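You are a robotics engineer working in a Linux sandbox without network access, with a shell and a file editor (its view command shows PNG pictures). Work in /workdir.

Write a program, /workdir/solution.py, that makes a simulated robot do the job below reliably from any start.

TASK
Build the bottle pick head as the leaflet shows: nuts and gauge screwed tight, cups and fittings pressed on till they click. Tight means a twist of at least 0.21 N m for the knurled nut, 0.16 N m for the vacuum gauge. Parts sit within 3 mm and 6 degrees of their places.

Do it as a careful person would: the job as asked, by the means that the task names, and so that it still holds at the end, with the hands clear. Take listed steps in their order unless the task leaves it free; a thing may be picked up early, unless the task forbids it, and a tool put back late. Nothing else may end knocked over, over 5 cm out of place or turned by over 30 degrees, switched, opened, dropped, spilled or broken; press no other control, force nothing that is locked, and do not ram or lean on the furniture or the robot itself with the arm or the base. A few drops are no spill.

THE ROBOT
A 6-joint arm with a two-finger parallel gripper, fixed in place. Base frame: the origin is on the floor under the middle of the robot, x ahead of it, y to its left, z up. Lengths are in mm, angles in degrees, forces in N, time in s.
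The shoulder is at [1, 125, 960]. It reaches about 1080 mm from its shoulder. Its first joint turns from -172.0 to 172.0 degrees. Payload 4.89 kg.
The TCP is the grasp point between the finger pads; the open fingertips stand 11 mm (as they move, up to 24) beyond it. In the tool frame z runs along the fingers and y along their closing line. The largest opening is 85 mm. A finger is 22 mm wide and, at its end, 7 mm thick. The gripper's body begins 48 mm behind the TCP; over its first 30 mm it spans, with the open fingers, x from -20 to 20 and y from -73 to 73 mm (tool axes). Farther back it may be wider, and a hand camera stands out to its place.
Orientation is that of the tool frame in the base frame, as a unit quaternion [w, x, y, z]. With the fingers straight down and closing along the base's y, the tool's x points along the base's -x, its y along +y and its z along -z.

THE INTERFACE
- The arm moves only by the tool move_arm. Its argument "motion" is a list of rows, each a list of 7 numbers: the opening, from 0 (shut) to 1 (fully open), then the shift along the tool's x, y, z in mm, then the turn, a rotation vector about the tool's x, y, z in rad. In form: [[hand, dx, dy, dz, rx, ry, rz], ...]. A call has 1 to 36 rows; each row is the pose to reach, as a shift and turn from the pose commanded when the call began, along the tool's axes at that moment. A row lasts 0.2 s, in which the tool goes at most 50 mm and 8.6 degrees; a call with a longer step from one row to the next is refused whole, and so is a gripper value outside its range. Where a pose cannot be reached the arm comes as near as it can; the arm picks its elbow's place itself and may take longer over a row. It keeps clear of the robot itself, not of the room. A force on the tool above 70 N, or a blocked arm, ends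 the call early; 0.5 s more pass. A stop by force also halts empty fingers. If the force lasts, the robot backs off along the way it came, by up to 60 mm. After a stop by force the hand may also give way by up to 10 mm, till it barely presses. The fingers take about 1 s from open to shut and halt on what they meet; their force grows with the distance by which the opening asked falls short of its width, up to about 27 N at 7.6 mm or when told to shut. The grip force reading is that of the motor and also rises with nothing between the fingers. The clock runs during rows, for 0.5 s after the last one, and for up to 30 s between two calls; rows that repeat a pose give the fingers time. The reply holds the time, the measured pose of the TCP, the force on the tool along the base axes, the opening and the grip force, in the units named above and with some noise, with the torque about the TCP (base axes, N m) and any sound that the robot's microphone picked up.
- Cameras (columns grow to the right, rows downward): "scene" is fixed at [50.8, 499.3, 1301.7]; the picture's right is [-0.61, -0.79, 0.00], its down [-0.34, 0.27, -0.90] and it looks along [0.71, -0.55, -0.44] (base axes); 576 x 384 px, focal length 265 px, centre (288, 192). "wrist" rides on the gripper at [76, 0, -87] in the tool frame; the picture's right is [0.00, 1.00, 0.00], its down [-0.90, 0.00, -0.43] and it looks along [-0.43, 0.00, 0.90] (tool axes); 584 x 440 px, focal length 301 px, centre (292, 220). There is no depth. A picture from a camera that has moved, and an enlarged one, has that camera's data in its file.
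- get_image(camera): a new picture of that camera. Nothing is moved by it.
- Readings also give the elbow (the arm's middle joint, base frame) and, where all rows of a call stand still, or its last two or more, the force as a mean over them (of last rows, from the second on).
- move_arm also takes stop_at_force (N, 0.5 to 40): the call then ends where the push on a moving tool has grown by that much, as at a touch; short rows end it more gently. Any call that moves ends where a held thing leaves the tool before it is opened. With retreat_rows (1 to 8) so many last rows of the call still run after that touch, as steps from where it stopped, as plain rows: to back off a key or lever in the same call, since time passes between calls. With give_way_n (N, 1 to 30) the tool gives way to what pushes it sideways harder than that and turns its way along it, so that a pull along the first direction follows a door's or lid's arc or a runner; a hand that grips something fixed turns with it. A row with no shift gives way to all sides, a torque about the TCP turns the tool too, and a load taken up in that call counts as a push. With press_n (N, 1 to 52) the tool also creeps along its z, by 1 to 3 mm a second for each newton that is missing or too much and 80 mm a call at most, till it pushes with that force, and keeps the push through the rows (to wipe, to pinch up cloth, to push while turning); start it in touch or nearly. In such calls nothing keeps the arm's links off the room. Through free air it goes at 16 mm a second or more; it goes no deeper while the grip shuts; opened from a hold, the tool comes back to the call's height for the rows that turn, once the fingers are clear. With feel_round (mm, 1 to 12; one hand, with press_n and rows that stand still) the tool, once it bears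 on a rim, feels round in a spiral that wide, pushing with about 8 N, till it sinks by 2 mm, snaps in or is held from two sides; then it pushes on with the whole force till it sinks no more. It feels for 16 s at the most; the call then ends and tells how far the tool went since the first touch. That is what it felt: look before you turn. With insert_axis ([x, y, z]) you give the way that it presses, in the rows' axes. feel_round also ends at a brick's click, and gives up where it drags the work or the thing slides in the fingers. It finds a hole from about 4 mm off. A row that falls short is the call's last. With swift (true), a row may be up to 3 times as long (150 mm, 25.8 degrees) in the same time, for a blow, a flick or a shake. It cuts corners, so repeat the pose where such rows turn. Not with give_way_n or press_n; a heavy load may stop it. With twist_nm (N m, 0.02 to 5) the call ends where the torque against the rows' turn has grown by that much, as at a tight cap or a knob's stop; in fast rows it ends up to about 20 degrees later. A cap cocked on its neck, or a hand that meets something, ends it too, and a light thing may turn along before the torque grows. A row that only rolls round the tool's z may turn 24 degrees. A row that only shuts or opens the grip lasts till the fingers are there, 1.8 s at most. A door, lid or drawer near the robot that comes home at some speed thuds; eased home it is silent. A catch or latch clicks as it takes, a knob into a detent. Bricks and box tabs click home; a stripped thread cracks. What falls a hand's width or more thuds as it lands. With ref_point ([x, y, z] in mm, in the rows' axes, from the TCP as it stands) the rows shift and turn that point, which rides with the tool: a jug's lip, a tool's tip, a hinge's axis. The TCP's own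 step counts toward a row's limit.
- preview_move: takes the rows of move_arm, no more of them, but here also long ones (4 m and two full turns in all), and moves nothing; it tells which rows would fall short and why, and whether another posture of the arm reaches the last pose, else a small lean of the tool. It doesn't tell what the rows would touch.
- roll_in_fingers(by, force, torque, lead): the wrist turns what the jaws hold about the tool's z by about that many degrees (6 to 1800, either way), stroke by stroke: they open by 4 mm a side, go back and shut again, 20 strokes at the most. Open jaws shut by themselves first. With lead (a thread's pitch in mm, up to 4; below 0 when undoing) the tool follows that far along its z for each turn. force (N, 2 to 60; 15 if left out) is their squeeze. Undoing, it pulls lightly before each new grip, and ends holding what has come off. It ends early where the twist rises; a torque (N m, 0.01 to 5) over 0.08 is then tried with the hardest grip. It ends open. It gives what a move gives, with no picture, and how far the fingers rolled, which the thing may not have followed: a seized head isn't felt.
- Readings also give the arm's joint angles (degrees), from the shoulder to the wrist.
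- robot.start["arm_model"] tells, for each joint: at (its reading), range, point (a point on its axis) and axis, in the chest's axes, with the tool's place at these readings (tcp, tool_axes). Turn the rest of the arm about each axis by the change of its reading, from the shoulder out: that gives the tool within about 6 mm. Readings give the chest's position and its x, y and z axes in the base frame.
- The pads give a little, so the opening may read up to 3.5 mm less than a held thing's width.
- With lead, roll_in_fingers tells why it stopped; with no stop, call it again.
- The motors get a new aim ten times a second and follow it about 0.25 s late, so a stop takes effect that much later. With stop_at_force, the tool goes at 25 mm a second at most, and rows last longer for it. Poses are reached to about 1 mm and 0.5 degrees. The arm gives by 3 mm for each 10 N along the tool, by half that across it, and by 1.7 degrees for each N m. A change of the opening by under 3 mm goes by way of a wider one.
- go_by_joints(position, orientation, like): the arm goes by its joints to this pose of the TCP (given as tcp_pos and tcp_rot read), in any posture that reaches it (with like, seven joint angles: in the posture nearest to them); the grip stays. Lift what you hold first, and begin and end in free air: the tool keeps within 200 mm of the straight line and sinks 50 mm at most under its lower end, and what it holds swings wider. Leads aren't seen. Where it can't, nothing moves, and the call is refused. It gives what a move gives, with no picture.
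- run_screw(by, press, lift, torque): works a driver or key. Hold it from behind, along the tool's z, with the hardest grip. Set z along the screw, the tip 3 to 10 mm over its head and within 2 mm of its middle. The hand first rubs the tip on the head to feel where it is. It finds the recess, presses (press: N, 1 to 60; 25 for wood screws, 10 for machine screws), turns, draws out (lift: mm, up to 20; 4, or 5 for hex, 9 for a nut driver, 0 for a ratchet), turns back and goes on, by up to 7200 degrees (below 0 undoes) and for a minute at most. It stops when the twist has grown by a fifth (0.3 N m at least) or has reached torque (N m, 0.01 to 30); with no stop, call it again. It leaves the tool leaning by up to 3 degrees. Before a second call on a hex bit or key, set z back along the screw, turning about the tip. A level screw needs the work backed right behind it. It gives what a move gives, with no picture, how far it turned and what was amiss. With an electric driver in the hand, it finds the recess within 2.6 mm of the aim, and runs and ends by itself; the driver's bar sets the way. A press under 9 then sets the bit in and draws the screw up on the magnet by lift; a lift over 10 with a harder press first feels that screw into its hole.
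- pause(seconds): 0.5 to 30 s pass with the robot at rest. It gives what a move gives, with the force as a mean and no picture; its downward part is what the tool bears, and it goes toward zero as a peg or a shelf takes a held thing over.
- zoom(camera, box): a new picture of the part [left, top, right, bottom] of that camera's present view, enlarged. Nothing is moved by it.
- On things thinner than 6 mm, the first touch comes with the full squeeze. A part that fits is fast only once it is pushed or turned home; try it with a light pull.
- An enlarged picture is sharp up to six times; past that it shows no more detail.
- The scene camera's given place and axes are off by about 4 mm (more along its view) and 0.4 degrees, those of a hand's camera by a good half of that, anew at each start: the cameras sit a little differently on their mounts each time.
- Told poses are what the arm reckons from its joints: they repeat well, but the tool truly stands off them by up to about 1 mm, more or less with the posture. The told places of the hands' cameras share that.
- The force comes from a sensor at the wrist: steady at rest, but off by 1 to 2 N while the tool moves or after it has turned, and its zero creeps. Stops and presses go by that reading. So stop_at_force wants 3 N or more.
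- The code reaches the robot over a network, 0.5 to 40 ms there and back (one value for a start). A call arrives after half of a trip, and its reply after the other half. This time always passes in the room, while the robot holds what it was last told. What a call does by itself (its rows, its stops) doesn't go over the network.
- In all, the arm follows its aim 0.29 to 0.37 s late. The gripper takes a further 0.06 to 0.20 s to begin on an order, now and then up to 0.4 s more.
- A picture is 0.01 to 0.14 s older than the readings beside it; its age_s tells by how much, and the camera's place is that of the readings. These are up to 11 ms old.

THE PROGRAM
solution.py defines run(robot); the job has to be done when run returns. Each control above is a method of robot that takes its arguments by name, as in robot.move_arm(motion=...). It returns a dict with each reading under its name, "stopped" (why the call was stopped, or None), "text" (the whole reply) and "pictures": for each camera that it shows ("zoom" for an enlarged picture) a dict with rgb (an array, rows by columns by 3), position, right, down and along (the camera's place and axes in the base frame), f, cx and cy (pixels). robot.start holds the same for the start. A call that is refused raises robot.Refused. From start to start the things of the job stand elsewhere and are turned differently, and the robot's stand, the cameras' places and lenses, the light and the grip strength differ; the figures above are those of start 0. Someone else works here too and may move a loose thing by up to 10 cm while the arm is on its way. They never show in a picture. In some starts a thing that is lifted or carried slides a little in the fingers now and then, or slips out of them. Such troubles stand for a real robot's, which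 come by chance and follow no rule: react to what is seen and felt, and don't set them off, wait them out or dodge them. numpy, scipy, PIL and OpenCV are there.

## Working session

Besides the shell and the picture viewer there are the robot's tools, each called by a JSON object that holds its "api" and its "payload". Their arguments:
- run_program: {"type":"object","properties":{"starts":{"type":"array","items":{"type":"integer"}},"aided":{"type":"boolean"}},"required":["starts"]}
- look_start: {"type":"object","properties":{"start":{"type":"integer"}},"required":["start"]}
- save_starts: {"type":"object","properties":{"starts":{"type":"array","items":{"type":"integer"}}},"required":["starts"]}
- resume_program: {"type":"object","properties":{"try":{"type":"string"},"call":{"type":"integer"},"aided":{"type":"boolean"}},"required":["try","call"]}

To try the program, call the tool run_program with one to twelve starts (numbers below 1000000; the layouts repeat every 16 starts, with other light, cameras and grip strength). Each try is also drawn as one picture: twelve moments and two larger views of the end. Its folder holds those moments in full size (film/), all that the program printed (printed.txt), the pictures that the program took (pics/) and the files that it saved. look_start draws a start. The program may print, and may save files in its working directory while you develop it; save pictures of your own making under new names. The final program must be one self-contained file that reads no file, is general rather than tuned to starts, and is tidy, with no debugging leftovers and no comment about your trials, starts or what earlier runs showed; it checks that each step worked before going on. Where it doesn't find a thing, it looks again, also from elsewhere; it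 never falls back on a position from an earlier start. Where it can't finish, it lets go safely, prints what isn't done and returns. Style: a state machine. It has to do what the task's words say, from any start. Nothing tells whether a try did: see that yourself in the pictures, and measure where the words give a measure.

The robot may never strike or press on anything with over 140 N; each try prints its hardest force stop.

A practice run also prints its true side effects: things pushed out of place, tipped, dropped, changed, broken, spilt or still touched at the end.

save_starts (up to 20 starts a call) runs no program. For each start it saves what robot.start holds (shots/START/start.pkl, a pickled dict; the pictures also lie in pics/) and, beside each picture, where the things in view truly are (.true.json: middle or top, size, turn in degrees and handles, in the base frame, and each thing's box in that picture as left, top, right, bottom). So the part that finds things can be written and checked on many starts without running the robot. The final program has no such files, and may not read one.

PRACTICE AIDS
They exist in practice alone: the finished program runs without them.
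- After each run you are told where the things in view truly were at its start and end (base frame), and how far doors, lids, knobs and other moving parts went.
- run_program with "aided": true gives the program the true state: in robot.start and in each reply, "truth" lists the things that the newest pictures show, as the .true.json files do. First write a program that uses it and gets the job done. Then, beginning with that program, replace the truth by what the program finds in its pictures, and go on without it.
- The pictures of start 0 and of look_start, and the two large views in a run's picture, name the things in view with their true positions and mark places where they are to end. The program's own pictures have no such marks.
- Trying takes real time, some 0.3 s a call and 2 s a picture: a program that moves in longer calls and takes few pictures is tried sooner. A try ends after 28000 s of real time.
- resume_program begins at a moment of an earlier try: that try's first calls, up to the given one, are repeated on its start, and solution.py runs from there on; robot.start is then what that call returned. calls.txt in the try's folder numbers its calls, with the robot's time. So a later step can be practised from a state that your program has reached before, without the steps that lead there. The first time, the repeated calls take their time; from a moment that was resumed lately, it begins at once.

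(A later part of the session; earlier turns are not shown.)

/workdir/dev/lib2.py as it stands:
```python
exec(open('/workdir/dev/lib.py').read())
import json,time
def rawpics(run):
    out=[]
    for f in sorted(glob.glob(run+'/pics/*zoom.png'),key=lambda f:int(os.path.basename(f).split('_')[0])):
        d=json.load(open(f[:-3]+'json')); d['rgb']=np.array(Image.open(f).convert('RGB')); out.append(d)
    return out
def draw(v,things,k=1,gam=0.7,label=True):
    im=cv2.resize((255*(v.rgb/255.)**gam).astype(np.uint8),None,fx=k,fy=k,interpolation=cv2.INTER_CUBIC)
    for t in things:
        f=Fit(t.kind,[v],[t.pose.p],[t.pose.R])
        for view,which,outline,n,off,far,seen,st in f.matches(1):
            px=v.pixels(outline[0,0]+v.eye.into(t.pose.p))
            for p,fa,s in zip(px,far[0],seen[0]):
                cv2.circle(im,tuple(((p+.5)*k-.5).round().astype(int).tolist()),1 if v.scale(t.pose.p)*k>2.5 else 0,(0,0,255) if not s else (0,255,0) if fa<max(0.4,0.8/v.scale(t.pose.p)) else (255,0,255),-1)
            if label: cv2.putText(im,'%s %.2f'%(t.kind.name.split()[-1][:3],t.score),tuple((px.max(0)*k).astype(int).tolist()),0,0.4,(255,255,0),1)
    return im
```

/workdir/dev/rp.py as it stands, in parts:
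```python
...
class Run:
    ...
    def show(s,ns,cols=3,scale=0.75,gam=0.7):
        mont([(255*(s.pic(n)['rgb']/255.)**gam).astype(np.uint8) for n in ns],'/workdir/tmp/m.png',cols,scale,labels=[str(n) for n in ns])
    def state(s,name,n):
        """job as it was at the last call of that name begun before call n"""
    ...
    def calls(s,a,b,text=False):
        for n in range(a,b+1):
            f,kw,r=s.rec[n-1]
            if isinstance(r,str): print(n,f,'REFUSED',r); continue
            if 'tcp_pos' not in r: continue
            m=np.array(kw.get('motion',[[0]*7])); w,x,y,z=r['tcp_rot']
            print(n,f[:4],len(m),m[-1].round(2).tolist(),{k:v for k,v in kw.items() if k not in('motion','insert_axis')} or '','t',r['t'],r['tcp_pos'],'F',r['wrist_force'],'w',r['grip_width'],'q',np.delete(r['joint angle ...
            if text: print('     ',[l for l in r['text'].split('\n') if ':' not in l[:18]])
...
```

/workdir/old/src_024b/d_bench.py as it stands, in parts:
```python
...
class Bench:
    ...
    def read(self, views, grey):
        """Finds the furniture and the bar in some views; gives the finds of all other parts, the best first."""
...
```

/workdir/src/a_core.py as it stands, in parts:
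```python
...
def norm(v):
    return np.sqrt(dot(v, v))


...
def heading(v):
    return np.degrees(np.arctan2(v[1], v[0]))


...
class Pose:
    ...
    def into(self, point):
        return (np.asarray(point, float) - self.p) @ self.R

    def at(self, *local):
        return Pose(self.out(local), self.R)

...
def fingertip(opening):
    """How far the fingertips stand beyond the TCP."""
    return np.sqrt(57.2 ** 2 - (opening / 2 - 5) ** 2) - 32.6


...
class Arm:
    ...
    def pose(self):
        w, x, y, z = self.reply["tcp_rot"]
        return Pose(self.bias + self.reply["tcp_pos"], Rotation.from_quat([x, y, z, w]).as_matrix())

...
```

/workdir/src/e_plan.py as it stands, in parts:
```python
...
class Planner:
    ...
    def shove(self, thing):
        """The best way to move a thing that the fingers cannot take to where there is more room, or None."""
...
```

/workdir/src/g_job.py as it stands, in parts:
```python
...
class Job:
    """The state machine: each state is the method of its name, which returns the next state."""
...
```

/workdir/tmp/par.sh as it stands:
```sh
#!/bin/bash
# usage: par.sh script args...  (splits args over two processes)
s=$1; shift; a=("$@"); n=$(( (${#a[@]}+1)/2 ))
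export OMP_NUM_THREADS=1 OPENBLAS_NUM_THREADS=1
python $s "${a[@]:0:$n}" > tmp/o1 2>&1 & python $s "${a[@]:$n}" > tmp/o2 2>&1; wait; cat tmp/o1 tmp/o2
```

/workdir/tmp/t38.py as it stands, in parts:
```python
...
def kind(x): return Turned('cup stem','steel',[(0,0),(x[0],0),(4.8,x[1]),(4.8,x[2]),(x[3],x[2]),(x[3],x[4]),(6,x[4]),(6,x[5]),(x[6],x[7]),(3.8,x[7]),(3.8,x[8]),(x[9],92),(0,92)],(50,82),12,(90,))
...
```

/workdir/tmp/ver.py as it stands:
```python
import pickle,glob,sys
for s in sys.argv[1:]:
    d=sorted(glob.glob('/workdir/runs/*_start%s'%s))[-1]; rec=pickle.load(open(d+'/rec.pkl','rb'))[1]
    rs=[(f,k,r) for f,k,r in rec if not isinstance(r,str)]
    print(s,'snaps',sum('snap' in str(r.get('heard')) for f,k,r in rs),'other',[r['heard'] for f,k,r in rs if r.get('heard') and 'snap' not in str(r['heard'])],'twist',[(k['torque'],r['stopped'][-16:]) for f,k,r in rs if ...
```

{"api": "run_program", "payload": {"starts": [160,161,166,168,169,171,173,175], "aided": true}}

```text
start 160: the program ran to its end; ended at 1996 s after 705 calls; force stops 0; side effects: none; picture: runs/032_start160/film.png
truly, at the start (base frame, mm): coil spring middle [603.0, 575.0, 752.0], turned -80.0 degrees; cup stem middle [803.0, 556.0, 790.0], turned -5.0 degrees; coil spring middle [788.0, 339.0, 752.0], turned 152.0 degrees; cup stem middle [798.0, 504.0, 790.0], turned -5.0 degrees; coil spring middle [884.0, 531.0, 752.0], turned 141.0 degrees; cup stem middle [793.0, 453.0, 790.0], turned -5.0 degrees; coil spring middle [675.0, 57.0, 752.0], turned 145.0 degrees; cup stem middle [788.0, 401.0, 790.0], turned -5.0 degrees; spacer sleeve middle [886.0, 465.0, 754.0], turned -27.0 degrees; spacer sleeve middle [715.0, 462.0, 772.0], turned 118.0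 degrees; keeper bar middle [583.0, 189.0, 756.0], turned -95.0 degrees; suction cup middle [681.0, -302.0, 755.0], turned 72.0 degrees; suction cup middle [746.0, -283.0, 754.0], turned -23.0 degrees; suction cup middle [600.0, -193.0, 755.0], turned -8.0 degrees; suction cup middle [840.0, -249.0, 755.0], turned 38.0 degrees; knurled nut middle [557.0, 208.0, 750.0], turned 120.0 degrees
truly, at the end (base frame, mm): coil spring middle [770.0, 71.0, 800.0], turned -109.0 degrees; cup stem middle [770.0, 71.0, 816.0], turned -35.0 degrees; coil spring middle [770.0, 176.0, 800.0], turned 62.0 degrees; cup stem middle [770.0, 124.0, 816.0], turned -33.0 degrees; coil spring middle [769.0, 123.0, 800.0], turned 2.0 degrees; cup stem middle [770.0, 176.0, 816.0], turned -21.0 degrees; coil spring middle [771.0, 228.0, 800.0], turned 163.0 degrees; cup stem middle [770.0, 228.0, 816.0], turned 13.0 degrees; spacer sleeve middle [770.0, 10.0, 806.0], turned -87.0 degrees; spacer sleeve middle [770.0, 290.0, 806.0], turned 116.0 degrees; keeper bar middle [770.0, 149.0, 824.0], turned -90.0 degrees; suction cup middle [770.0, 71.0, 868.0], turned 163.0 degrees; suction cup middle [770.0, 124.0, 868.0], turned 101.0 degrees; suction cup middle [770.0, 228.0, 868.0], turned -9.0 degrees; suction cup middle [770.0, 176.0, 868.0], turned 82.0 degrees; knurled nut middle [770.0, 10.0, 835.0], turned 89.0 degrees
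put: forced
put: forced
put: forced
put: forced
put: forced
The pick head is built.
cpu 162 wall 1293

start 161: the program ran to its end; ended at 1939 s after 664 calls; force stops 0; side effects: none; picture: runs/032_start161/film.png
truly, at the start (base frame, mm): coil spring middle [563.0, 670.0, 752.0], turned -4.0 degrees; cup stem middle [471.0, 685.0, 790.0], turned 40.0 degrees; coil spring middle [479.0, 542.0, 770.0], turned 111.0 degrees; cup stem middle [505.0, 646.0, 790.0], turned 40.0 degrees; coil spring middle [267.0, 630.0, 752.0], turned -14.0 degrees; cup stem middle [538.0, 606.0, 790.0], turned 40.0 degrees; coil spring middle [427.0, 583.0, 770.0], turned 154.0 degrees; cup stem middle [571.0, 566.0, 790.0], turned 40.0 degrees; spacer sleeve middle [542.0, 507.0, 772.0], turned 98.0 degrees; spacer sleeve middle [556.0, 364.0, 774.0], turned -65.0 degrees; keeper bar middle [629.0, 273.0, 756.0], turned -46.0 degrees; suction cup middle [602.0, 163.0, 755.0], turned 60.0 degrees; suction cup middle [689.0, 143.0, 755.0], turned -63.0 degrees; suction cup middle [917.0, 251.0, 773.0], turned -114.0 degrees; suction cup middle [1050.0, 298.0, 755.0], turned -119.0 degrees; knurled nut middle [419.0, 352.0, 747.0], turned 171.0 degrees
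truly, at the end (base frame, mm): coil spring middle [705.0, 384.0, 800.0], turned -27.0 degrees; cup stem middle [741.0, 348.0, 816.0], turned 40.0 degrees; coil spring middle [630.0, 458.0, 800.0], turned 97.0 degrees; cup stem middle [705.0, 384.0, 816.0], turned 24.0 degrees; coil spring middle [741.0, 347.0, 800.0], turned -59.0 degrees; cup stem middle [667.0, 421.0, 816.0], turned 129.0 degrees; coil spring middle [668.0, 421.0, 800.0], turned 138.0 degrees; cup stem middle [631.0, 458.0, 816.0], turned 81.0 degrees; spacer sleeve middle [587.0, 501.0, 806.0], turned -171.0 degrees; spacer sleeve middle [785.0, 304.0, 806.0], turned -67.0 degrees; keeper bar middle [686.0, 403.0, 824.0], turned -45.0 degrees; suction cup middle [667.0, 421.0, 868.0], turned 75.0 degrees; suction cup middle [705.0, 384.0, 868.0], turned -123.0 degrees; suction cup middle [631.0, 458.0, 868.0], turned 51.0 degrees; suction cup middle [742.0, 348.0, 868.0], turned -117.0 degrees; knurled nut middle [587.0, 502.0, 835.0], turned 149.0 degrees
put: forced
put: forced
put: forced
put: forced
The pick head is built.
cpu 157 wall 1288

start 166: the program ran to its end; ended at 1917 s after 661 calls; force stops 0; side effects: none; picture: runs/032_start166/film.png
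truly, at the start (base frame, mm): cup stem middle [740.0, 538.0, 790.0], turned 0.0 degrees; cup stem middle [740.0, 434.0, 790.0], turned 0.0 degrees; cup stem middle [740.0, 382.0, 790.0], turned 0.0 degrees; keeper bar middle [555.0, 150.0, 756.0], turned -90.0 degrees; suction cup middle [531.0, -106.0, 755.0], turned 73.0 degrees; suction cup middle [551.0, -173.0, 755.0], turned 155.0 degrees; suction cup middle [731.0, -29.0, 756.0], turned -3.0 degrees; suction cup middle [776.0, 105.0, 755.0], turned 134.0 degrees; knurled nut middle [491.0, 208.0, 747.0], turned 121.0 degrees; blue air fitting middle [612.0, 191.0, 758.0], turned -176.0 degrees; red air fitting middle [793.0, -31.0, 758.0], turned 39.0 degrees; vacuum gauge middle [849.0, -63.0, 759.0], turned 5.0 degrees; cup board middle [680.0, -160.0, 753.0], turned -90.0 degrees; keeper rest middle [555.0, 150.0, 746.0], turned -90.0 degrees
truly, at the end (base frame, mm): coil spring middle [720.0, 72.0, 800.0], turned 114.0 degrees; cup stem middle [720.0, 72.0, 816.0], turned 28.0 degrees; coil spring middle [720.0, 124.0, 800.0], turned -79.0 degrees; cup stem middle [720.0, 124.0, 816.0], turned 34.0 degrees; coil spring middle [720.0, 176.0, 800.0], turned 82.0 degrees; cup stem middle [720.0, 176.0, 816.0], turned -15.0 degrees; coil spring middle [720.0, 228.0, 800.0], turned 9.0 degrees; cup stem middle [720.0, 228.0, 816.0], turned -15.0 degrees; spacer sleeve middle [720.0, 290.0, 806.0], turned -6.0 degrees; spacer sleeve middle [720.0, 10.0, 806.0], turned 107.0 degrees; keeper bar middle [720.0, 150.0, 824.0], turned -90.0 degrees; suction cup middle [720.0, 124.0, 868.0], turned 164.0 degrees; suction cup middle [720.0, 72.0, 868.0], turned -114.0 degrees; suction cup middle [720.0,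 228.0, 868.0], turned -99.0 degrees; suction cup middle [720.0, 176.0, 868.0], turned 179.0 degrees; knurled nut middle [720.0, 290.0, 835.0], turned 106.0 degrees
put: forced
put: forced
put: forced
put: the suction cup sits badly in the fingers
The pick head is built.
cpu 167 wall 1288

start 168: the program ran to its end; ended at 2424 s after 864 calls; force stops 0; side effects: none; picture: runs/032_start168/film.png
truly, at the start (base frame, mm): cup stem middle [799.0, 445.0, 790.0], turned 0.0 degrees; cup stem middle [800.0, 393.0, 790.0], turned 0.0 degrees; coil spring middle [587.0, 153.0, 748.0], turned -92.0 degrees; cup stem middle [800.0, 341.0, 790.0], turned 0.0 degrees; cup stem middle [800.0, 289.0, 790.0], turned 0.0 degrees; spacer sleeve middle [662.0, 104.0, 749.0], turned -85.0 degrees; spacer sleeve middle [584.0, 478.0, 754.0], turned 166.0 degrees; keeper bar middle [611.0, 20.0, 756.0], turned -92.0 degrees; suction cup middle [539.0, -7.0, 755.0], turned 89.0 degrees; suction cup middle [844.0, -368.0, 755.0], turned 2.0 degrees; suction cup middle [752.0, -410.0, 755.0], turned -65.0 degrees; suction cup middle [673.0, -96.0, 755.0], turned 83.0 degrees; knurled nut middle [877.0, 358.0, 747.0], turned -105.0 degrees; blue air fitting middle [863.0, 94.0, 758.0], turned 61.0 degrees; knurled nut middle [550.0, 134.0, 747.0], turned -3.0 degrees; vacuum gauge middle [613.0, -289.0, 759.0], turned -21.0 degrees
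truly, at the end (base frame, mm): coil spring middle [770.0, -28.0, 800.0], turned 146.0 degrees; cup stem middle [770.0, -29.0, 816.0], turned -15.0 degrees; coil spring middle [771.0, 24.0, 800.0], turned 108.0 degrees; cup stem middle [770.0, 24.0, 816.0], turned -23.0 degrees; coil spring middle [770.0, 128.0, 800.0], turned 41.0 degrees; cup stem middle [770.0, 77.0, 816.0], turned -7.0 degrees; coil spring middle [770.0, 77.0, 800.0], turned 0.0 degrees; cup stem middle [770.0, 128.0, 816.0], turned 147.0 degrees; spacer sleeve middle [770.0, 190.0, 806.0], turned 67.0 degrees; spacer sleeve middle [770.0, -90.0, 806.0], turned 165.0 degrees; keeper bar middle [770.0, 50.0, 824.0], turned -90.0 degrees; suction cup middle [770.0, 77.0, 868.0], turned 134.0 degrees; suction cup middle [770.0, 24.0, 868.0], turned -58.0 degrees; suction cup middle [770.0, -29.0, 868.0], turned -65.0 degrees; suction cup middle [770.0, 128.0, 868.0], turned -99.0 degrees; knurled nut middle [770.0, -90.0, 835.0], turned -137.0 degrees
put: forced
put: forced
put: the cup stem slipped out of the fingers
put: the cup stem slipped out of the fingers
put: forced
put: forced
The pick head is built.
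cpu 237 wall 1566

start 169: the program ran to its end; ended at 2196 s after 769 calls; force stops 0; side effects: none; picture: runs/032_start169/film.png
truly, at the start (base frame, mm): coil spring middle [530.0, 535.0, 752.0], turned 126.0 degrees; cup stem middle [690.0, 588.0, 790.0], turned 0.0 degrees; coil spring middle [752.0, 511.0, 752.0], turned -102.0 degrees; cup stem middle [690.0, 536.0, 790.0], turned 0.0 degrees; coil spring middle [735.0, 392.0, 752.0], turned 125.0 degrees; cup stem middle [690.0, 484.0, 790.0], turned 0.0 degrees; coil spring middle [562.0, 492.0, 770.0], turned 30.0 degrees; cup stem middle [690.0, 432.0, 790.0], turned 0.0 degrees; spacer sleeve middle [569.0, 359.0, 754.0], turned 67.0 degrees; spacer sleeve middle [591.0, 610.0, 772.0], turned 44.0 degrees; keeper bar middle [482.0, 286.0, 756.0], turned -96.0 degrees; suction cup middle [744.0, 149.0, 755.0], turned -84.0 degrees; suction cup middle [599.0, -91.0, 773.0], turned 72.0 degrees; suction cup middle [499.0, -170.0, 755.0], turned 82.0 degrees; suction cup middle [470.0, -97.0, 755.0], turned 19.0 degrees; knurled nut middle [460.0, 535.0, 747.0], turned -93.0 degrees
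truly, at the end (base frame, mm): coil spring middle [670.0, 122.0, 800.0], turned 127.0 degrees; cup stem middle [670.0, 122.0, 816.0], turned -30.0 degrees; coil spring middle [670.0, 174.0, 800.0], turned -102.0 degrees; cup stem middle [670.0, 174.0, 816.0], turned -14.0 degrees; coil spring middle [670.0, 279.0, 800.0], turned 141.0 degrees; cup stem middle [670.0, 226.0, 816.0], turned -13.0 degrees; coil spring middle [670.0, 226.0, 800.0], turned -164.0 degrees; cup stem middle [670.0, 279.0, 816.0], turned -174.0 degrees; spacer sleeve middle [671.0, 340.0, 806.0], turned 83.0 degrees; spacer sleeve middle [670.0, 59.0, 806.0], turned 41.0 degrees; keeper bar middle [670.0, 200.0, 824.0], turned -90.0 degrees; suction cup middle [670.0, 279.0, 868.0], turned -69.0 degrees; suction cup middle [670.0, 226.0, 868.0], turned 117.0 degrees; suction cup middle [670.0, 122.0, 868.0], turned 112.0 degrees; suction cup middle [670.0, 174.0, 868.0], turned 49.0 degrees; knurled nut middle [670.0, 60.0, 835.0], turned -118.0 degrees
put: forced
put: forced
put: forced
put: forced
put: forced
put: forced
The pick head is built.
cpu 188 wall 1412

start 171: the program ran to its end; ended at 1843 s after 636 calls; force stops 0; side effects: none; picture: runs/032_start171/film.png
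truly, at the start (base frame, mm): coil spring middle [517.0, -55.0, 752.0], turned -19.0 degrees; cup stem middle [700.0, 109.0, 790.0], turned 0.0 degrees; coil spring middle [600.0, 186.0, 752.0], turned -145.0 degrees; cup stem middle [700.0, 57.0, 790.0], turned 0.0 degrees; cup stem middle [700.0, 5.0, 790.0], turned 0.0 degrees; coil spring middle [504.0, -319.0, 752.0], turned 167.0 degrees; cup stem middle [700.0, -47.0, 790.0], turned 0.0 degrees; spacer sleeve middle [583.0, -153.0, 754.0], turned 103.0 degrees; spacer sleeve middle [516.0, -93.0, 754.0], turned -128.0 degrees; keeper bar middle [530.0, -411.0, 756.0], turned -88.0 degrees; suction cup middle [578.0, -448.0, 756.0], turned -85.0 degrees; suction cup middle [550.0, -760.0, 755.0], turned 68.0 degrees; suction cup middle [457.0, -497.0, 755.0], turned -13.0 degrees; suction cup middle [608.0, -704.0, 773.0], turned -93.0 degrees; knurled nut middle [459.0, -330.0, 747.0], turned 102.0 degrees; blue air fitting middle [560.0, -638.0, 758.0], turned 14.0 degrees
truly, at the end (base frame, mm): coil spring middle [670.0, -326.0, 800.0], turned -63.0 degrees; cup stem middle [670.0, -379.0, 816.0], turned 0.0 degrees; coil spring middle [670.0, -378.0, 800.0], turned 170.0 degrees; cup stem middle [670.0, -326.0, 816.0], turned 0.0 degrees; coil spring middle [670.0, -274.0, 800.0], turned -118.0 degrees; cup stem middle [670.0, -274.0, 816.0], turned 0.0 degrees; coil spring middle [670.0, -222.0, 800.0], turned 153.0 degrees; cup stem middle [670.0, -221.0, 816.0], turned 1.0 degrees; spacer sleeve middle [670.0, -440.0, 806.0], turned 104.0 degrees; spacer sleeve middle [669.0, -160.0, 806.0], turned -158.0 degrees; keeper bar middle [670.0, -300.0, 824.0], turned -90.0 degrees; suction cup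 middle [670.0, -221.0, 868.0], turned -123.0 degrees; suction cup middle [670.0, -379.0, 868.0], turned 53.0 degrees; suction cup middle [670.0, -274.0, 868.0], turned 2.0 degrees; suction cup middle [670.0, -326.0, 868.0], turned -79.0 degrees; knurled nut middle [670.0, -160.0, 835.0], turned 80.0 degrees
put: forced
The pick head is built.
cpu 165 wall 1258

start 173: the program ran to its end; ended at 1991 s after 701 calls; force stops 0; side effects: none; picture: runs/032_start173/film.png
truly, at the start (base frame, mm): coil spring middle [643.0, 181.0, 752.0], turned 18.0 degrees; cup stem middle [830.0, 487.0, 790.0], turned -1.0 degrees; coil spring middle [657.0, 550.0, 752.0], turned -40.0 degrees; cup stem middle [829.0, 435.0, 790.0], turned -1.0 degrees; coil spring middle [732.0, 387.0, 770.0], turned 179.0 degrees; cup stem middle [828.0, 383.0, 790.0], turned -1.0 degrees; coil spring middle [571.0, 339.0, 752.0], turned -57.0 degrees; cup stem middle [827.0, 331.0, 790.0], turned -1.0 degrees; spacer sleeve middle [620.0, 424.0, 754.0], turned -98.0 degrees; spacer sleeve middle [887.0, 226.0, 754.0], turned -66.0 degrees; keeper bar middle [596.0, 123.0, 756.0], turned -91.0 degrees; suction cup middle [631.0, -90.0, 755.0], turned 27.0 degrees; suction cup middle [851.0, 38.0, 755.0], turned -116.0 degrees; suction cup middle [627.0, 29.0, 756.0], turned 97.0 degrees; suction cup middle [779.0, -354.0, 755.0], turned -103.0 degrees; knurled nut middle [847.0, 284.0, 747.0], turned -115.0 degrees
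truly, at the end (base frame, mm): coil spring middle [770.0, 178.0, 800.0], turned 18.0 degrees; cup stem middle [770.0, 22.0, 816.0], turned -31.0 degrees; coil spring middle [770.0, 22.0, 800.0], turned -86.0 degrees; cup stem middle [770.0, 74.0, 816.0], turned -14.0 degrees; coil spring middle [770.0, 126.0, 800.0], turned 165.0 degrees; cup stem middle [770.0, 126.0, 816.0], turned -16.0 degrees; coil spring middle [770.0, 74.0, 800.0], turned -71.0 degrees; cup stem middle [770.0, 178.0, 816.0], turned -16.0 degrees; spacer sleeve middle [770.0, -40.0, 806.0], turned -99.0 degrees; spacer sleeve middle [771.0, 240.0, 806.0], turned -67.0 degrees; keeper bar middle [770.0, 100.0, 824.0], turned -90.0 degrees; suction cup middle [770.0, 74.0, 868.0], turned 159.0 degrees; suction cup middle [770.0, 178.0, 868.0], turned -146.0 degrees; suction cup middle [770.0, 126.0, 868.0], turned -149.0 degrees; suction cup middle [770.0, 22.0, 868.0], turned -117.0 degrees; knurled nut middle [770.0, 240.0, 835.0], turned 134.0 degrees
put: forced
put: forced
put: the suction cup sits badly in the fingers
The pick head is built.
cpu 225 wall 1348

start 175: the program ran to its end; ended at 2265 s after 810 calls; force stops 0; side effects: none; picture: runs/032_start175/film.png
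truly, at the start (base frame, mm): coil spring middle [656.0, 631.0, 752.0], turned 97.0 degrees; cup stem middle [658.0, 553.0, 790.0], turned 7.0 degrees; coil spring middle [467.0, 237.0, 748.0], turned -89.0 degrees; cup stem middle [665.0, 501.0, 790.0], turned 7.0 degrees; coil spring middle [746.0, 532.0, 752.0], turned 140.0 degrees; cup stem middle [672.0, 450.0, 790.0], turned 7.0 degrees; coil spring middle [781.0, 404.0, 752.0], turned -105.0 degrees; cup stem middle [678.0, 398.0, 790.0], turned 7.0 degrees; spacer sleeve middle [774.0, 472.0, 754.0], turned 26.0 degrees; spacer sleeve middle [715.0, 299.0, 754.0], turned 168.0 degrees; keeper bar middle [505.0, 150.0, 756.0], turned -90.0 degrees; suction cup middle [463.0, 26.0, 755.0], turned 158.0 degrees; suction cup middle [634.0, -71.0, 773.0], turned -81.0 degrees; suction cup middle [748.0, -60.0, 755.0], turned -55.0 degrees; suction cup middle [784.0, -185.0, 755.0], turned -68.0 degrees; knurled nut middle [524.0, 319.0, 752.0], turned -43.0 degrees
truly, at the end (base frame, mm): coil spring middle [670.0, 72.0, 800.0], turned 52.0 degrees; cup stem middle [670.0, 124.0, 816.0], turned -17.0 degrees; coil spring middle [670.0, 229.0, 800.0], turned 23.0 degrees; cup stem middle [670.0, 71.0, 816.0], turned 19.0 degrees; coil spring middle [670.0, 124.0, 800.0], turned 110.0 degrees; cup stem middle [670.0, 176.0, 816.0], turned -8.0 degrees; coil spring middle [670.0, 176.0, 800.0], turned -120.0 degrees; cup stem middle [670.0, 228.0, 816.0], turned -8.0 degrees; spacer sleeve middle [671.0, 10.0, 806.0], turned 23.0 degrees; spacer sleeve middle [670.0, 290.0, 806.0], turned -170.0 degrees; keeper bar middle [670.0, 150.0, 824.0], turned -90.0 degrees; suction cup middle [670.0, 176.0,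 868.0], turned -156.0 degrees; suction cup middle [670.0, 228.0, 868.0], turned -80.0 degrees; suction cup middle [670.0, 124.0, 868.0], turned -10.0 degrees; suction cup middle [670.0, 71.0, 868.0], turned 121.0 degrees; knurled nut middle [670.0, 10.0, 835.0], turned 179.0 degrees
pick: the fingers did not close on the spacer sleeve as they should
look: the spacer sleeve is no longer where it was
put: forced
look: the cup stem is no longer where it was
put: forced
The pick head is built.
cpu 218 wall 1456
```

```bash
cd /workdir && S="160 161 166 168 169 171 173 175"
python tmp/ver.py $S | cut -c1-40,135-; for s in $S; do echo "== $s"; ./lg $s 0 9999 200 | grep -E "slid=True|lower False|tight False|TROUBLE|SHOVE|shove|first|DROP keeper|survey" | grep -v forced| cut -c1-100 | tail -n +2; done; tmp/par.sh tmp/t54.py 166 173 175 168
```

```text
160 snaps 6 other [] twist [(0.32, 'torq
161 snaps 6 other [] twist [(0.32, 'torq
166 snaps 6 other [] twist [(0.32, 'torq
168 snaps 6 other [] twist [(0.32, 'torq
169 snaps 6 other [] twist [(0.32, 'torq
171 snaps 6 other [] twist [(0.32, 'torq
173 snaps 6 other [] twist [(0.32, 'torq
175 snaps 6 other [] twist [(0.32, 'torq
== 160
#335 PLAN nut [-162.7 57.6 -42.2] tilt 36 s0.74 first 
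#359 FORCED DROP keeper bar [-74.6 25.8 30.3]
== 161
== 166
#319 FORCED DROP keeper bar [-65.6 -0.6 37.5]
#437 hold slid=True [-0.6 0.2 17.4] slant 88.7 | still s0.36 
#437 TROUBLE put the suction cup sits badly in the fingers
== 168
#281 TROUBLE put the cup stem slipped out of the fingers
#340 hold slid=True [1.6 -0.1 42.6] slant 0.8 | still s0.17 
#363 hold slid=True [-20.7 1.2 22.9] slant 2.9 | still s0.05 
#369 TROUBLE put the cup stem slipped out of the fingers
#500 FORCED DROP keeper bar [2.3 -9. 93.2]
== 169
#384 FORCED DROP keeper bar [50. 0. 96.]
== 171
#113 PLAN spring [-115.9 -19. -39.9] tilt 1 s0.63 shove (17s)
#113 SHOVE [22.2 -9.2 0.] lean 40 cost 7.8 
== 173
#338 FORCED DROP keeper bar [50. -0. 96.]
#463 hold slid=True [1.8 0.3 19.7] slant 29.7 | still s0.05 
#507 TROUBLE put the suction cup sits badly in the fingers
#509 hold slid=True [2.2 0.2 15.7] slant 136.7 | still s0.15 
#537 hold slid=True [5.6 0.2 19.9] slant 44.3 | still s0.27 
== 175
#116 TROUBLE pick the fingers did not close on the spacer sleeve as they should
#123 TROUBLE look the spacer sleeve is no longer where it was
#380 TROUBLE look the cup stem is no longer where it was
#427 PLAN nut [-95.7 168.3 -40.3] tilt 53 s0.58 first 
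#447 PLAN nut [-87.8 -70.8 -42.1] tilt 35 s0.51 first 
#474 FORCED DROP keeper bar [50. 0. 96.]
173 462 cup w 32.0 true change [-2. -1. -4.] 0->0 SLID err [ 1. -1. -1.] 0 
41
168 339 stem w 11.6 true change [ 0.  0. 14.] 0->1 SLID err [-1.  0.  3.] -0 <<<
168 362 stem w 7.6 true change [-21.   0.  28.] 0->30 SLID err [ 0. -1. 36.] -27 <<<
168 364 stem w 7.6 true change [ 0. -1. 36.] 0->29  err [ 0. -1. 36.] -29 <<<
46
```

```bash
cd /workdir && for s in $(seq 144 161) 166 168 169 171 173 175; do ./lg $s 0 9999 220 | grep -E "PLAN" | awk -v s=$s '{for(i=1;i<=NF;i++) if($i=="cost" && $(i+1)>9) print s%16, s, $0}' | sed -E 's/hold \[[^]]*\]//; s/ s0\.[0-9]+//g' | cut -c1-130; done | sort -n; ./lg 171 105 150 160; ./lg 168 335 372 150
```

```text
0 160 #192 PLAN spring [139.7 -129.5 -44.4] tilt 89 cost 22.0 lean 59  slant 30 open 29 -> spring [140. -130. -40.5] tilt 0 
0 160 #377 PLAN bar [-103.5 29. -48.] tilt 0 cost 17.2 lean 15  slant 15 open 41 -> SEAT 
1 145 #416 PLAN cup [233.2 -331.7 -37.4] tilt 180 cost 14.8 lean 45  slant 135 open 46 -> cup [-70. -240. -35.5] tilt 88 
1 161 #269 PLAN stem [161.6 140.1 -42.7] tilt 90 cost 13.1 lean 45  slant 45 open 25 -> SEAT 
1 161 #502 PLAN cup [232.9 -331.3 -37.8] tilt 180 cost 15.7 lean 45  slant 135 open 46 -> cup [-70. -240. -35.5] tilt 88 
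2 146 #158 PLAN spring [-120. 219.6 -45.5] tilt 87 cost 24.4 lean 57  slant 30 open 29 -> spring [-120. 220. -40.5] tilt 0 
2 146 #316 PLAN fitting [-68.4 -22.2 -43.1] tilt 91 cost 19.0 lean 31  slant 60 open 30 -> fitting [-40. -420. -34.] tilt 0 
2 146 #497 PLAN cup [82.2 -441.1 -37.2] tilt 180 cost 14.4 lean 45  slant 135 open 46 -> cup [80. -450. -35.5] tilt 88 (9s)
4 148 #132 PLAN spring [-81.7 84.4 -44.5] tilt 87 cost 11.7 lean 3  slant 90 open 23 -> spring [140. 130. -44.6] tilt 90 (5s)
4 148 #148 PLAN spring [140. 130. -45.3] tilt 87 cost 9.6 lean 3  slant 90 open 29 -> spring [140. 130. -44.6] tilt 90 (6s)
4 148 #167 PLAN spring [139.5 128.1 -44.9] tilt 90 cost 23.4 lean 60  slant 30 open 29 -> spring [140. 130. -40.5] tilt 0 (4s)
4 148 #202 PLAN spring [108. 219.2 -39.6] tilt 0 cost 9.9 lean 0  slant 0 open 29 -> SEAT 
5 149 #408 PLAN cup [-52.8 -51.1 -36.9] tilt 180 cost 13.3 lean 45  slant 135 open 46 -> cup [160. 10. -35.5] tilt 88 (9s)
6 150 #303 PLAN stem [51.8 -501.2 -43.2] tilt 90 cost 14.0 lean 45  slant 45 open 25 -> SEAT 
6 166 #245 PLAN stem [158.3 169.5 -43.] tilt 90 cost 13.6 lean 45  slant 45 open 25 -> SEAT 
6 166 #429 PLAN cup [61.4 -178.5 -36.5] tilt 78 cost 9.5 lean 12  slant 90 open 46 -> cup [170. -110. -37.8] tilt 58 (4s)
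7 151 #419 PLAN cup [-143.8 -338. -37.3] tilt 180 cost 13.5 lean 45  slant 135 open 46 -> cup [-150. -320. -35.5] tilt 88 (9s)
8 152 #100 PLAN spring [-132.3 103.3 -44.6] tilt 89 cost 11.6 lean 1  slant 90 open 29 -> spring [-130. 200. -44.6] tilt 90 
8 152 #118 PLAN spring [-130.2 199.9 -44.4] tilt 90 cost 22.1 lean 60  slant 30 open 29 -> spring [-130. 200. -40.5] tilt 0 
8 152 #387 PLAN cup [-47.1 -146.2 -37.2] tilt 180 cost 15.0 lean 45  slant 135 open 46 -> cup [-50. -500. -35.5] tilt 88 (10s)
8 152 #60 PLAN sleeve [-58.5 54. -42.5] tilt 90 cost 14.3 lean 45  slant 45 open 33 -> SEAT 
8 168 #138 PLAN spring [-132.7 103.5 -43.9] tilt 86 cost 13.1 lean 4  slant 90 open 29 -> spring [-130. 200. -44.6] tilt 90 (4s)
8 168 #153 PLAN spring [-130.2 199.6 -44.6] tilt 88 cost 21.7 lean 58  slant 30 open 29 -> spring [-130. 200. -40.5] tilt 0 (5s)
8 168 #313 PLAN stem [237.7 73.9 -42.8] tilt 90 cost 13.6 lean 45  slant 45 open 25 -> SEAT 
8 168 #404 PLAN spring [-50.7 24.5 -44.3] tilt 88 cost 9.1 lean 2  slant 90 open 36 -> spring [140. -150. -44.2] tilt 88 (7s)
8 168 #418 PLAN spring [139.2 -150.5 -44.5] tilt 88 cost 21.7 lean 58  slant 30 open 29 -> spring [140. -150. -40.5] tilt 0 (5s)
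8 168 #454 PLAN stem [191.3 -55.6 -43.] tilt 90 cost 14.2 lean 45  slant 45 open 25 -> SEAT 
8 168 #525 PLAN bar [-9.8 -11.2 4.] tilt 0 cost 12.5 lean 0  slant 0 open 35 -> SEAT 
8 168 #640 PLAN cup [-47.1 -146.3 -37.6] tilt 180 cost 14.7 lean 45  slant 135 open 46 -> cup [-60. -490. -35.5] tilt 88 (8s)
8 168 #68 PLAN sleeve [-58.5 54. -42.7] tilt 90 cost 14.8 lean 45  slant 45 open 33 -> SEAT 
8 168 #99 PLAN sleeve [46.9 92.4 9.2] tilt 90 cost 15.0 lean 45  slant 45 open 33 -> SEAT 
9 169 #178 PLAN spring [-69.4 303.4 -26.8] tilt 84 cost 20.4 lean 54  slant 30 open 29 -> spring [140. 130. -40.5] tilt 0 (6s)
9 169 #283 PLAN stem [161.8 6.7 -42.7] tilt 90 cost 15.3 lean 30  slant 60 open 25 -> stem [190. -340. -6.] tilt 0 
9 169 #409 PLAN bar [-3.9 4.5 4.1] tilt 0 cost 13.4 lean 0  slant 0 open 41 -> SEAT 
9 169 #619 PLAN fitting [142. -299.4 -43.4] tilt 92 cost 15.5 lean 47  slant 45 open 30 -> SEAT 
10 154 #336 PLAN stem [136.8 211.6 -42.7] tilt 90 cost 13.3 lean 45  slant 45 open 25 -> SEAT 
10 154 #506 PLAN cup [-129.4 -245.5 -36.8] tilt 180 cost 21.2 lean 45  slant 135 open 46 -> cup [-40. -490. -35.5] tilt 88 (8s)
10 154 #536 PLAN cup [-40. -490.6 -36.5] tilt 180 cost 20.6 lean 45  slant 135 open 46 -> cup [-40. -490. -35.5] tilt 88 (11s)
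11 155 #157 PLAN spring [-116.1 -18.9 -39.2] tilt 1 cost 16.1 lean 30  slant 30 open 29 -> SEAT 
11 171 #134 PLAN spring [-115.3 -19.1 -39.4] tilt 1 cost 18.8 lean 29  slant 30 open 23 -> SEAT 
12 156 #423 PLAN cup [208.5 -234.3 -37.3] tilt 180 cost 16.2 lean 45  slant 135 open 40 -> cup [160. -110. -35.5] tilt 88 (11s)
13 173 #502 PLAN cup [-93.5 -34. -36.] tilt 180 cost 15.1 lean 45  slant 135 open 46 -> cup [-40. -490. -35.5] tilt 88 (19s)
15 159 #121 PLAN spring [139.8 130.4 -44.1] tilt 86 cost 20.1 lean 56  slant 30 open 29 -> spring [140. 130. -40.5] tilt 0 
15 159 #476 PLAN cup [164.5 -334.7 -37.] tilt 180 cost 14.6 lean 45  slant 135 open 46 -> cup [170. -240. -35.5] tilt 88 (5s)
15 175 #197 PLAN spring [140.5 129.6 -44.6] tilt 88 cost 23.6 lean 62  slant 30 open 29 -> spring [140. 130. -40.5] tilt 0 (5s)
15 175 #499 PLAN bar [-0.1 3.4 3.8] tilt 0 cost 11.1 lean 0  slant 0 open 41 -> SEAT 
15 175 #650 PLAN cup [164.3 -334.8 -37.1] tilt 180 cost 14.7 lean 45  slant 135 open 46 -> cup [170. -240. -35.5] tilt 88 (5s)
#109 examine sleeve [50. -140. 14.] tilt 0 s0.00 -> [0.1 0. -0.1] tilt 0 s0.64 
#113 examine spring [-115.8 -18.8 -39.3] tilt 2 s0.56 -> [-0.1 -0.1 -0.7] tilt 1 s0.63 
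#113 PLAN spring [-115.9 -19. -39.9] tilt 1 s0.63 shove (17s)
#113 SHOVE [22.2 -9.2 0.] lean 40 cost 7.8 
#130 SEARCH [-94. -28. -40.]: spring [-115.2 -19.1 -38.9] tilt 1 s0.61; spring [-32. -79.8 -37.5] tilt 85 s0.20; spring [-33.1 79.8 -36.9] tilt 79 s0.16; spring
#134 examine spring [-115.2 -19.1 -38.9] tilt 1 s0.61 -> [-0.2 0. -0.5] tilt 1 s0.65 
#134 PLAN spring [-115.3 -19.1 -39.4] tilt 1 s0.65 cost 18.8 lean 29 hold [-11.9 0. 23.3] slant 30 open 23 -> SEAT 
#141 hold slid=False [-11.9 -0. 23.4] slant 29.1 | still s0.58 
#143 > move stop_=3.5 | row 11: touch | F [0.1, 0.5, 0.4] w 15.6 
#143 lower True off [0.2 0.1 0.4] lean 29 
#149 examine spring [50. 78. 8.3] tilt 0 s0.00 -> [0.2 0.1 -0.2] tilt 2 s0.62 
#340 hold slid=True [1.6 -0.1 42.6] slant 0.8 | still s0.17 
#342 hold slid=False [1.6 -0.1 42.7] slant 0.7 | still s0.52 
#344 > move stop_=3.5 | row 30: touch | F [-0.3, 0.1, 0.6] w 11.6 
#345 lower True off [1.3 1.1 1.] lean 1 
#351 examine stem [50. 26. 23.5] tilt 0 s0.00 -> [-0.1 0.5 -0.5] tilt 0 s0.57 
#355 examine stem [79. 343. -2.3] tilt 1 s0.46 -> [0.4 0.2 -1.] tilt 0 s0.63 
#355 PLAN stem [79.4 343.2 -3.2] tilt 0 s0.63 cost 0.7 lean 0 hold [0. 0. 31.3] slant 0 open 25 -> SEAT 
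#363 hold slid=True [-20.7 1.2 22.9] slant 2.9 | still s0.05 
#365 hold slid=False [-20.7 1.2 22.9] slant 2.9 | still s0.23 
#368 > move stop_=3.5 | row 11: touch | F [-0.5, 0.3, -1.1] w 7.6 
#369 > move press=5 feel_=2 | row 5: the held thing left the tool; the commanded pose is now the measured one | F [-0.6, 0.2, -1.3] w 0.0 [-0.4, -0.2,
#369 TROUBLE put the cup stem slipped out of the fingers
```

```bash
cd /workdir && cat > tmp/t66.py <<'E'
exec(open('/workdir/dev/rp.py').read())
np.set_printoptions(suppress=True,precision=1)
R=Run(171); job,a,k=R.state('Job.shove',114); B=job.bench; sh=job.planner.shove(job.thing); F=B.frame
print(F.into(sh.pose.at(0,0,fingertip(0)).p),(F.R.T@sh.pose.R).T,sh.shift@F.R)
R.calls(114,119)
for n in range(114,120):
    r=R.rec[n-1][2]
    if 'tcp_pos' in r: print(n,F.into(r['tcp_pos']))
for t in B.loose:
    if norm(t.pose.p-job.thing.pose.p)<150: print(t.kind.name,F.into(t.pose.p),heading(t.pose.R[:,0]@F.R))
R.show([111,113,132,134],4,.65)
E
python tmp/t66.py
```

```text
[-182.4    8.6  -43.7] [[ 0.4  0.9 -0. ]
 [ 0.7 -0.3 -0.6]
 [-0.6  0.2 -0.8]] [22.2 -9.2  0. ]
114 move 2 [0.0, 0.0, 0.0, 0.0, 0.0, 0.0, 0.0]  t 244.2 [474.4, -318.8, 878.0] F [0.2, 0.4, -0.3] w 0.0 q [-57, 11, 123, 141, 80, -57] 
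115 move 22 [0.0, 15.85, 11.78, 78.98, 0.66, 0.82, 1.84]  t 249.2 [475.9, -307.4, 796.9] F [3.1, 3.5, -2.5] w 0.0 q [-45, 40, 89, 90, 104, 73] 
116 move 12 [0.0, 0.08, -0.33, 39.95, -0.0, -0.0, -0.0] {'stop_at_force': 6} t 252.3 [451.7, -297.5, 767.4] F [0.5, -0.3, 0.2] w 0.0 q [-46, 40, 95, 96, 105, 72] 
117 move 8 [0.0, 0.12, 18.42, -15.28, -0.0, -0.0, -0.0] {'stop_at_force': 10} t 254.5 [473.6, -305.9, 766.9] F [-1.1, 0.1, -0.2] w 0.0 q [-45, 42, 90, 94, 104, 72] 
118 move 11 [0.0, -0.0, -3.07, -37.43, 0.0, 0.0, 0.0]  t 257.3 [493.5, -314.8, 797.9] F [-0.9, 0.2, -0.6] w 0.0 q [-44, 41, 85, 89, 104, 73] 
119 move 14 [0.0, 99.69, -101.18, -168.84, -0.68, -0.29, 0.15]  t 260.8 [559.5, -234.0, 992.8] F [-1.3, 1.9, 0.4] w 0.0 q [-31, 11, 103, 116, 108, 84] 
114 [-146.5  -18.8   85.8]
115 [-145.    -7.4    4.7]
116 [-169.2    2.5  -24.8]
117 [-147.3   -5.9  -25.3]
118 [-127.4  -14.8    5.7]
119 [-61.3  65.9 200.6]
keeper bar [ -89.7 -110.8  -35.8] 2.1900757889202325
knurled nut [-160.8  -29.7  -44.7] -28.873767161932154
suction cup [ -41.6 -147.5  -35.4] -68.78785641023933
coil spring [-115.9  -19.   -39.9] -1.2099783419659755
```

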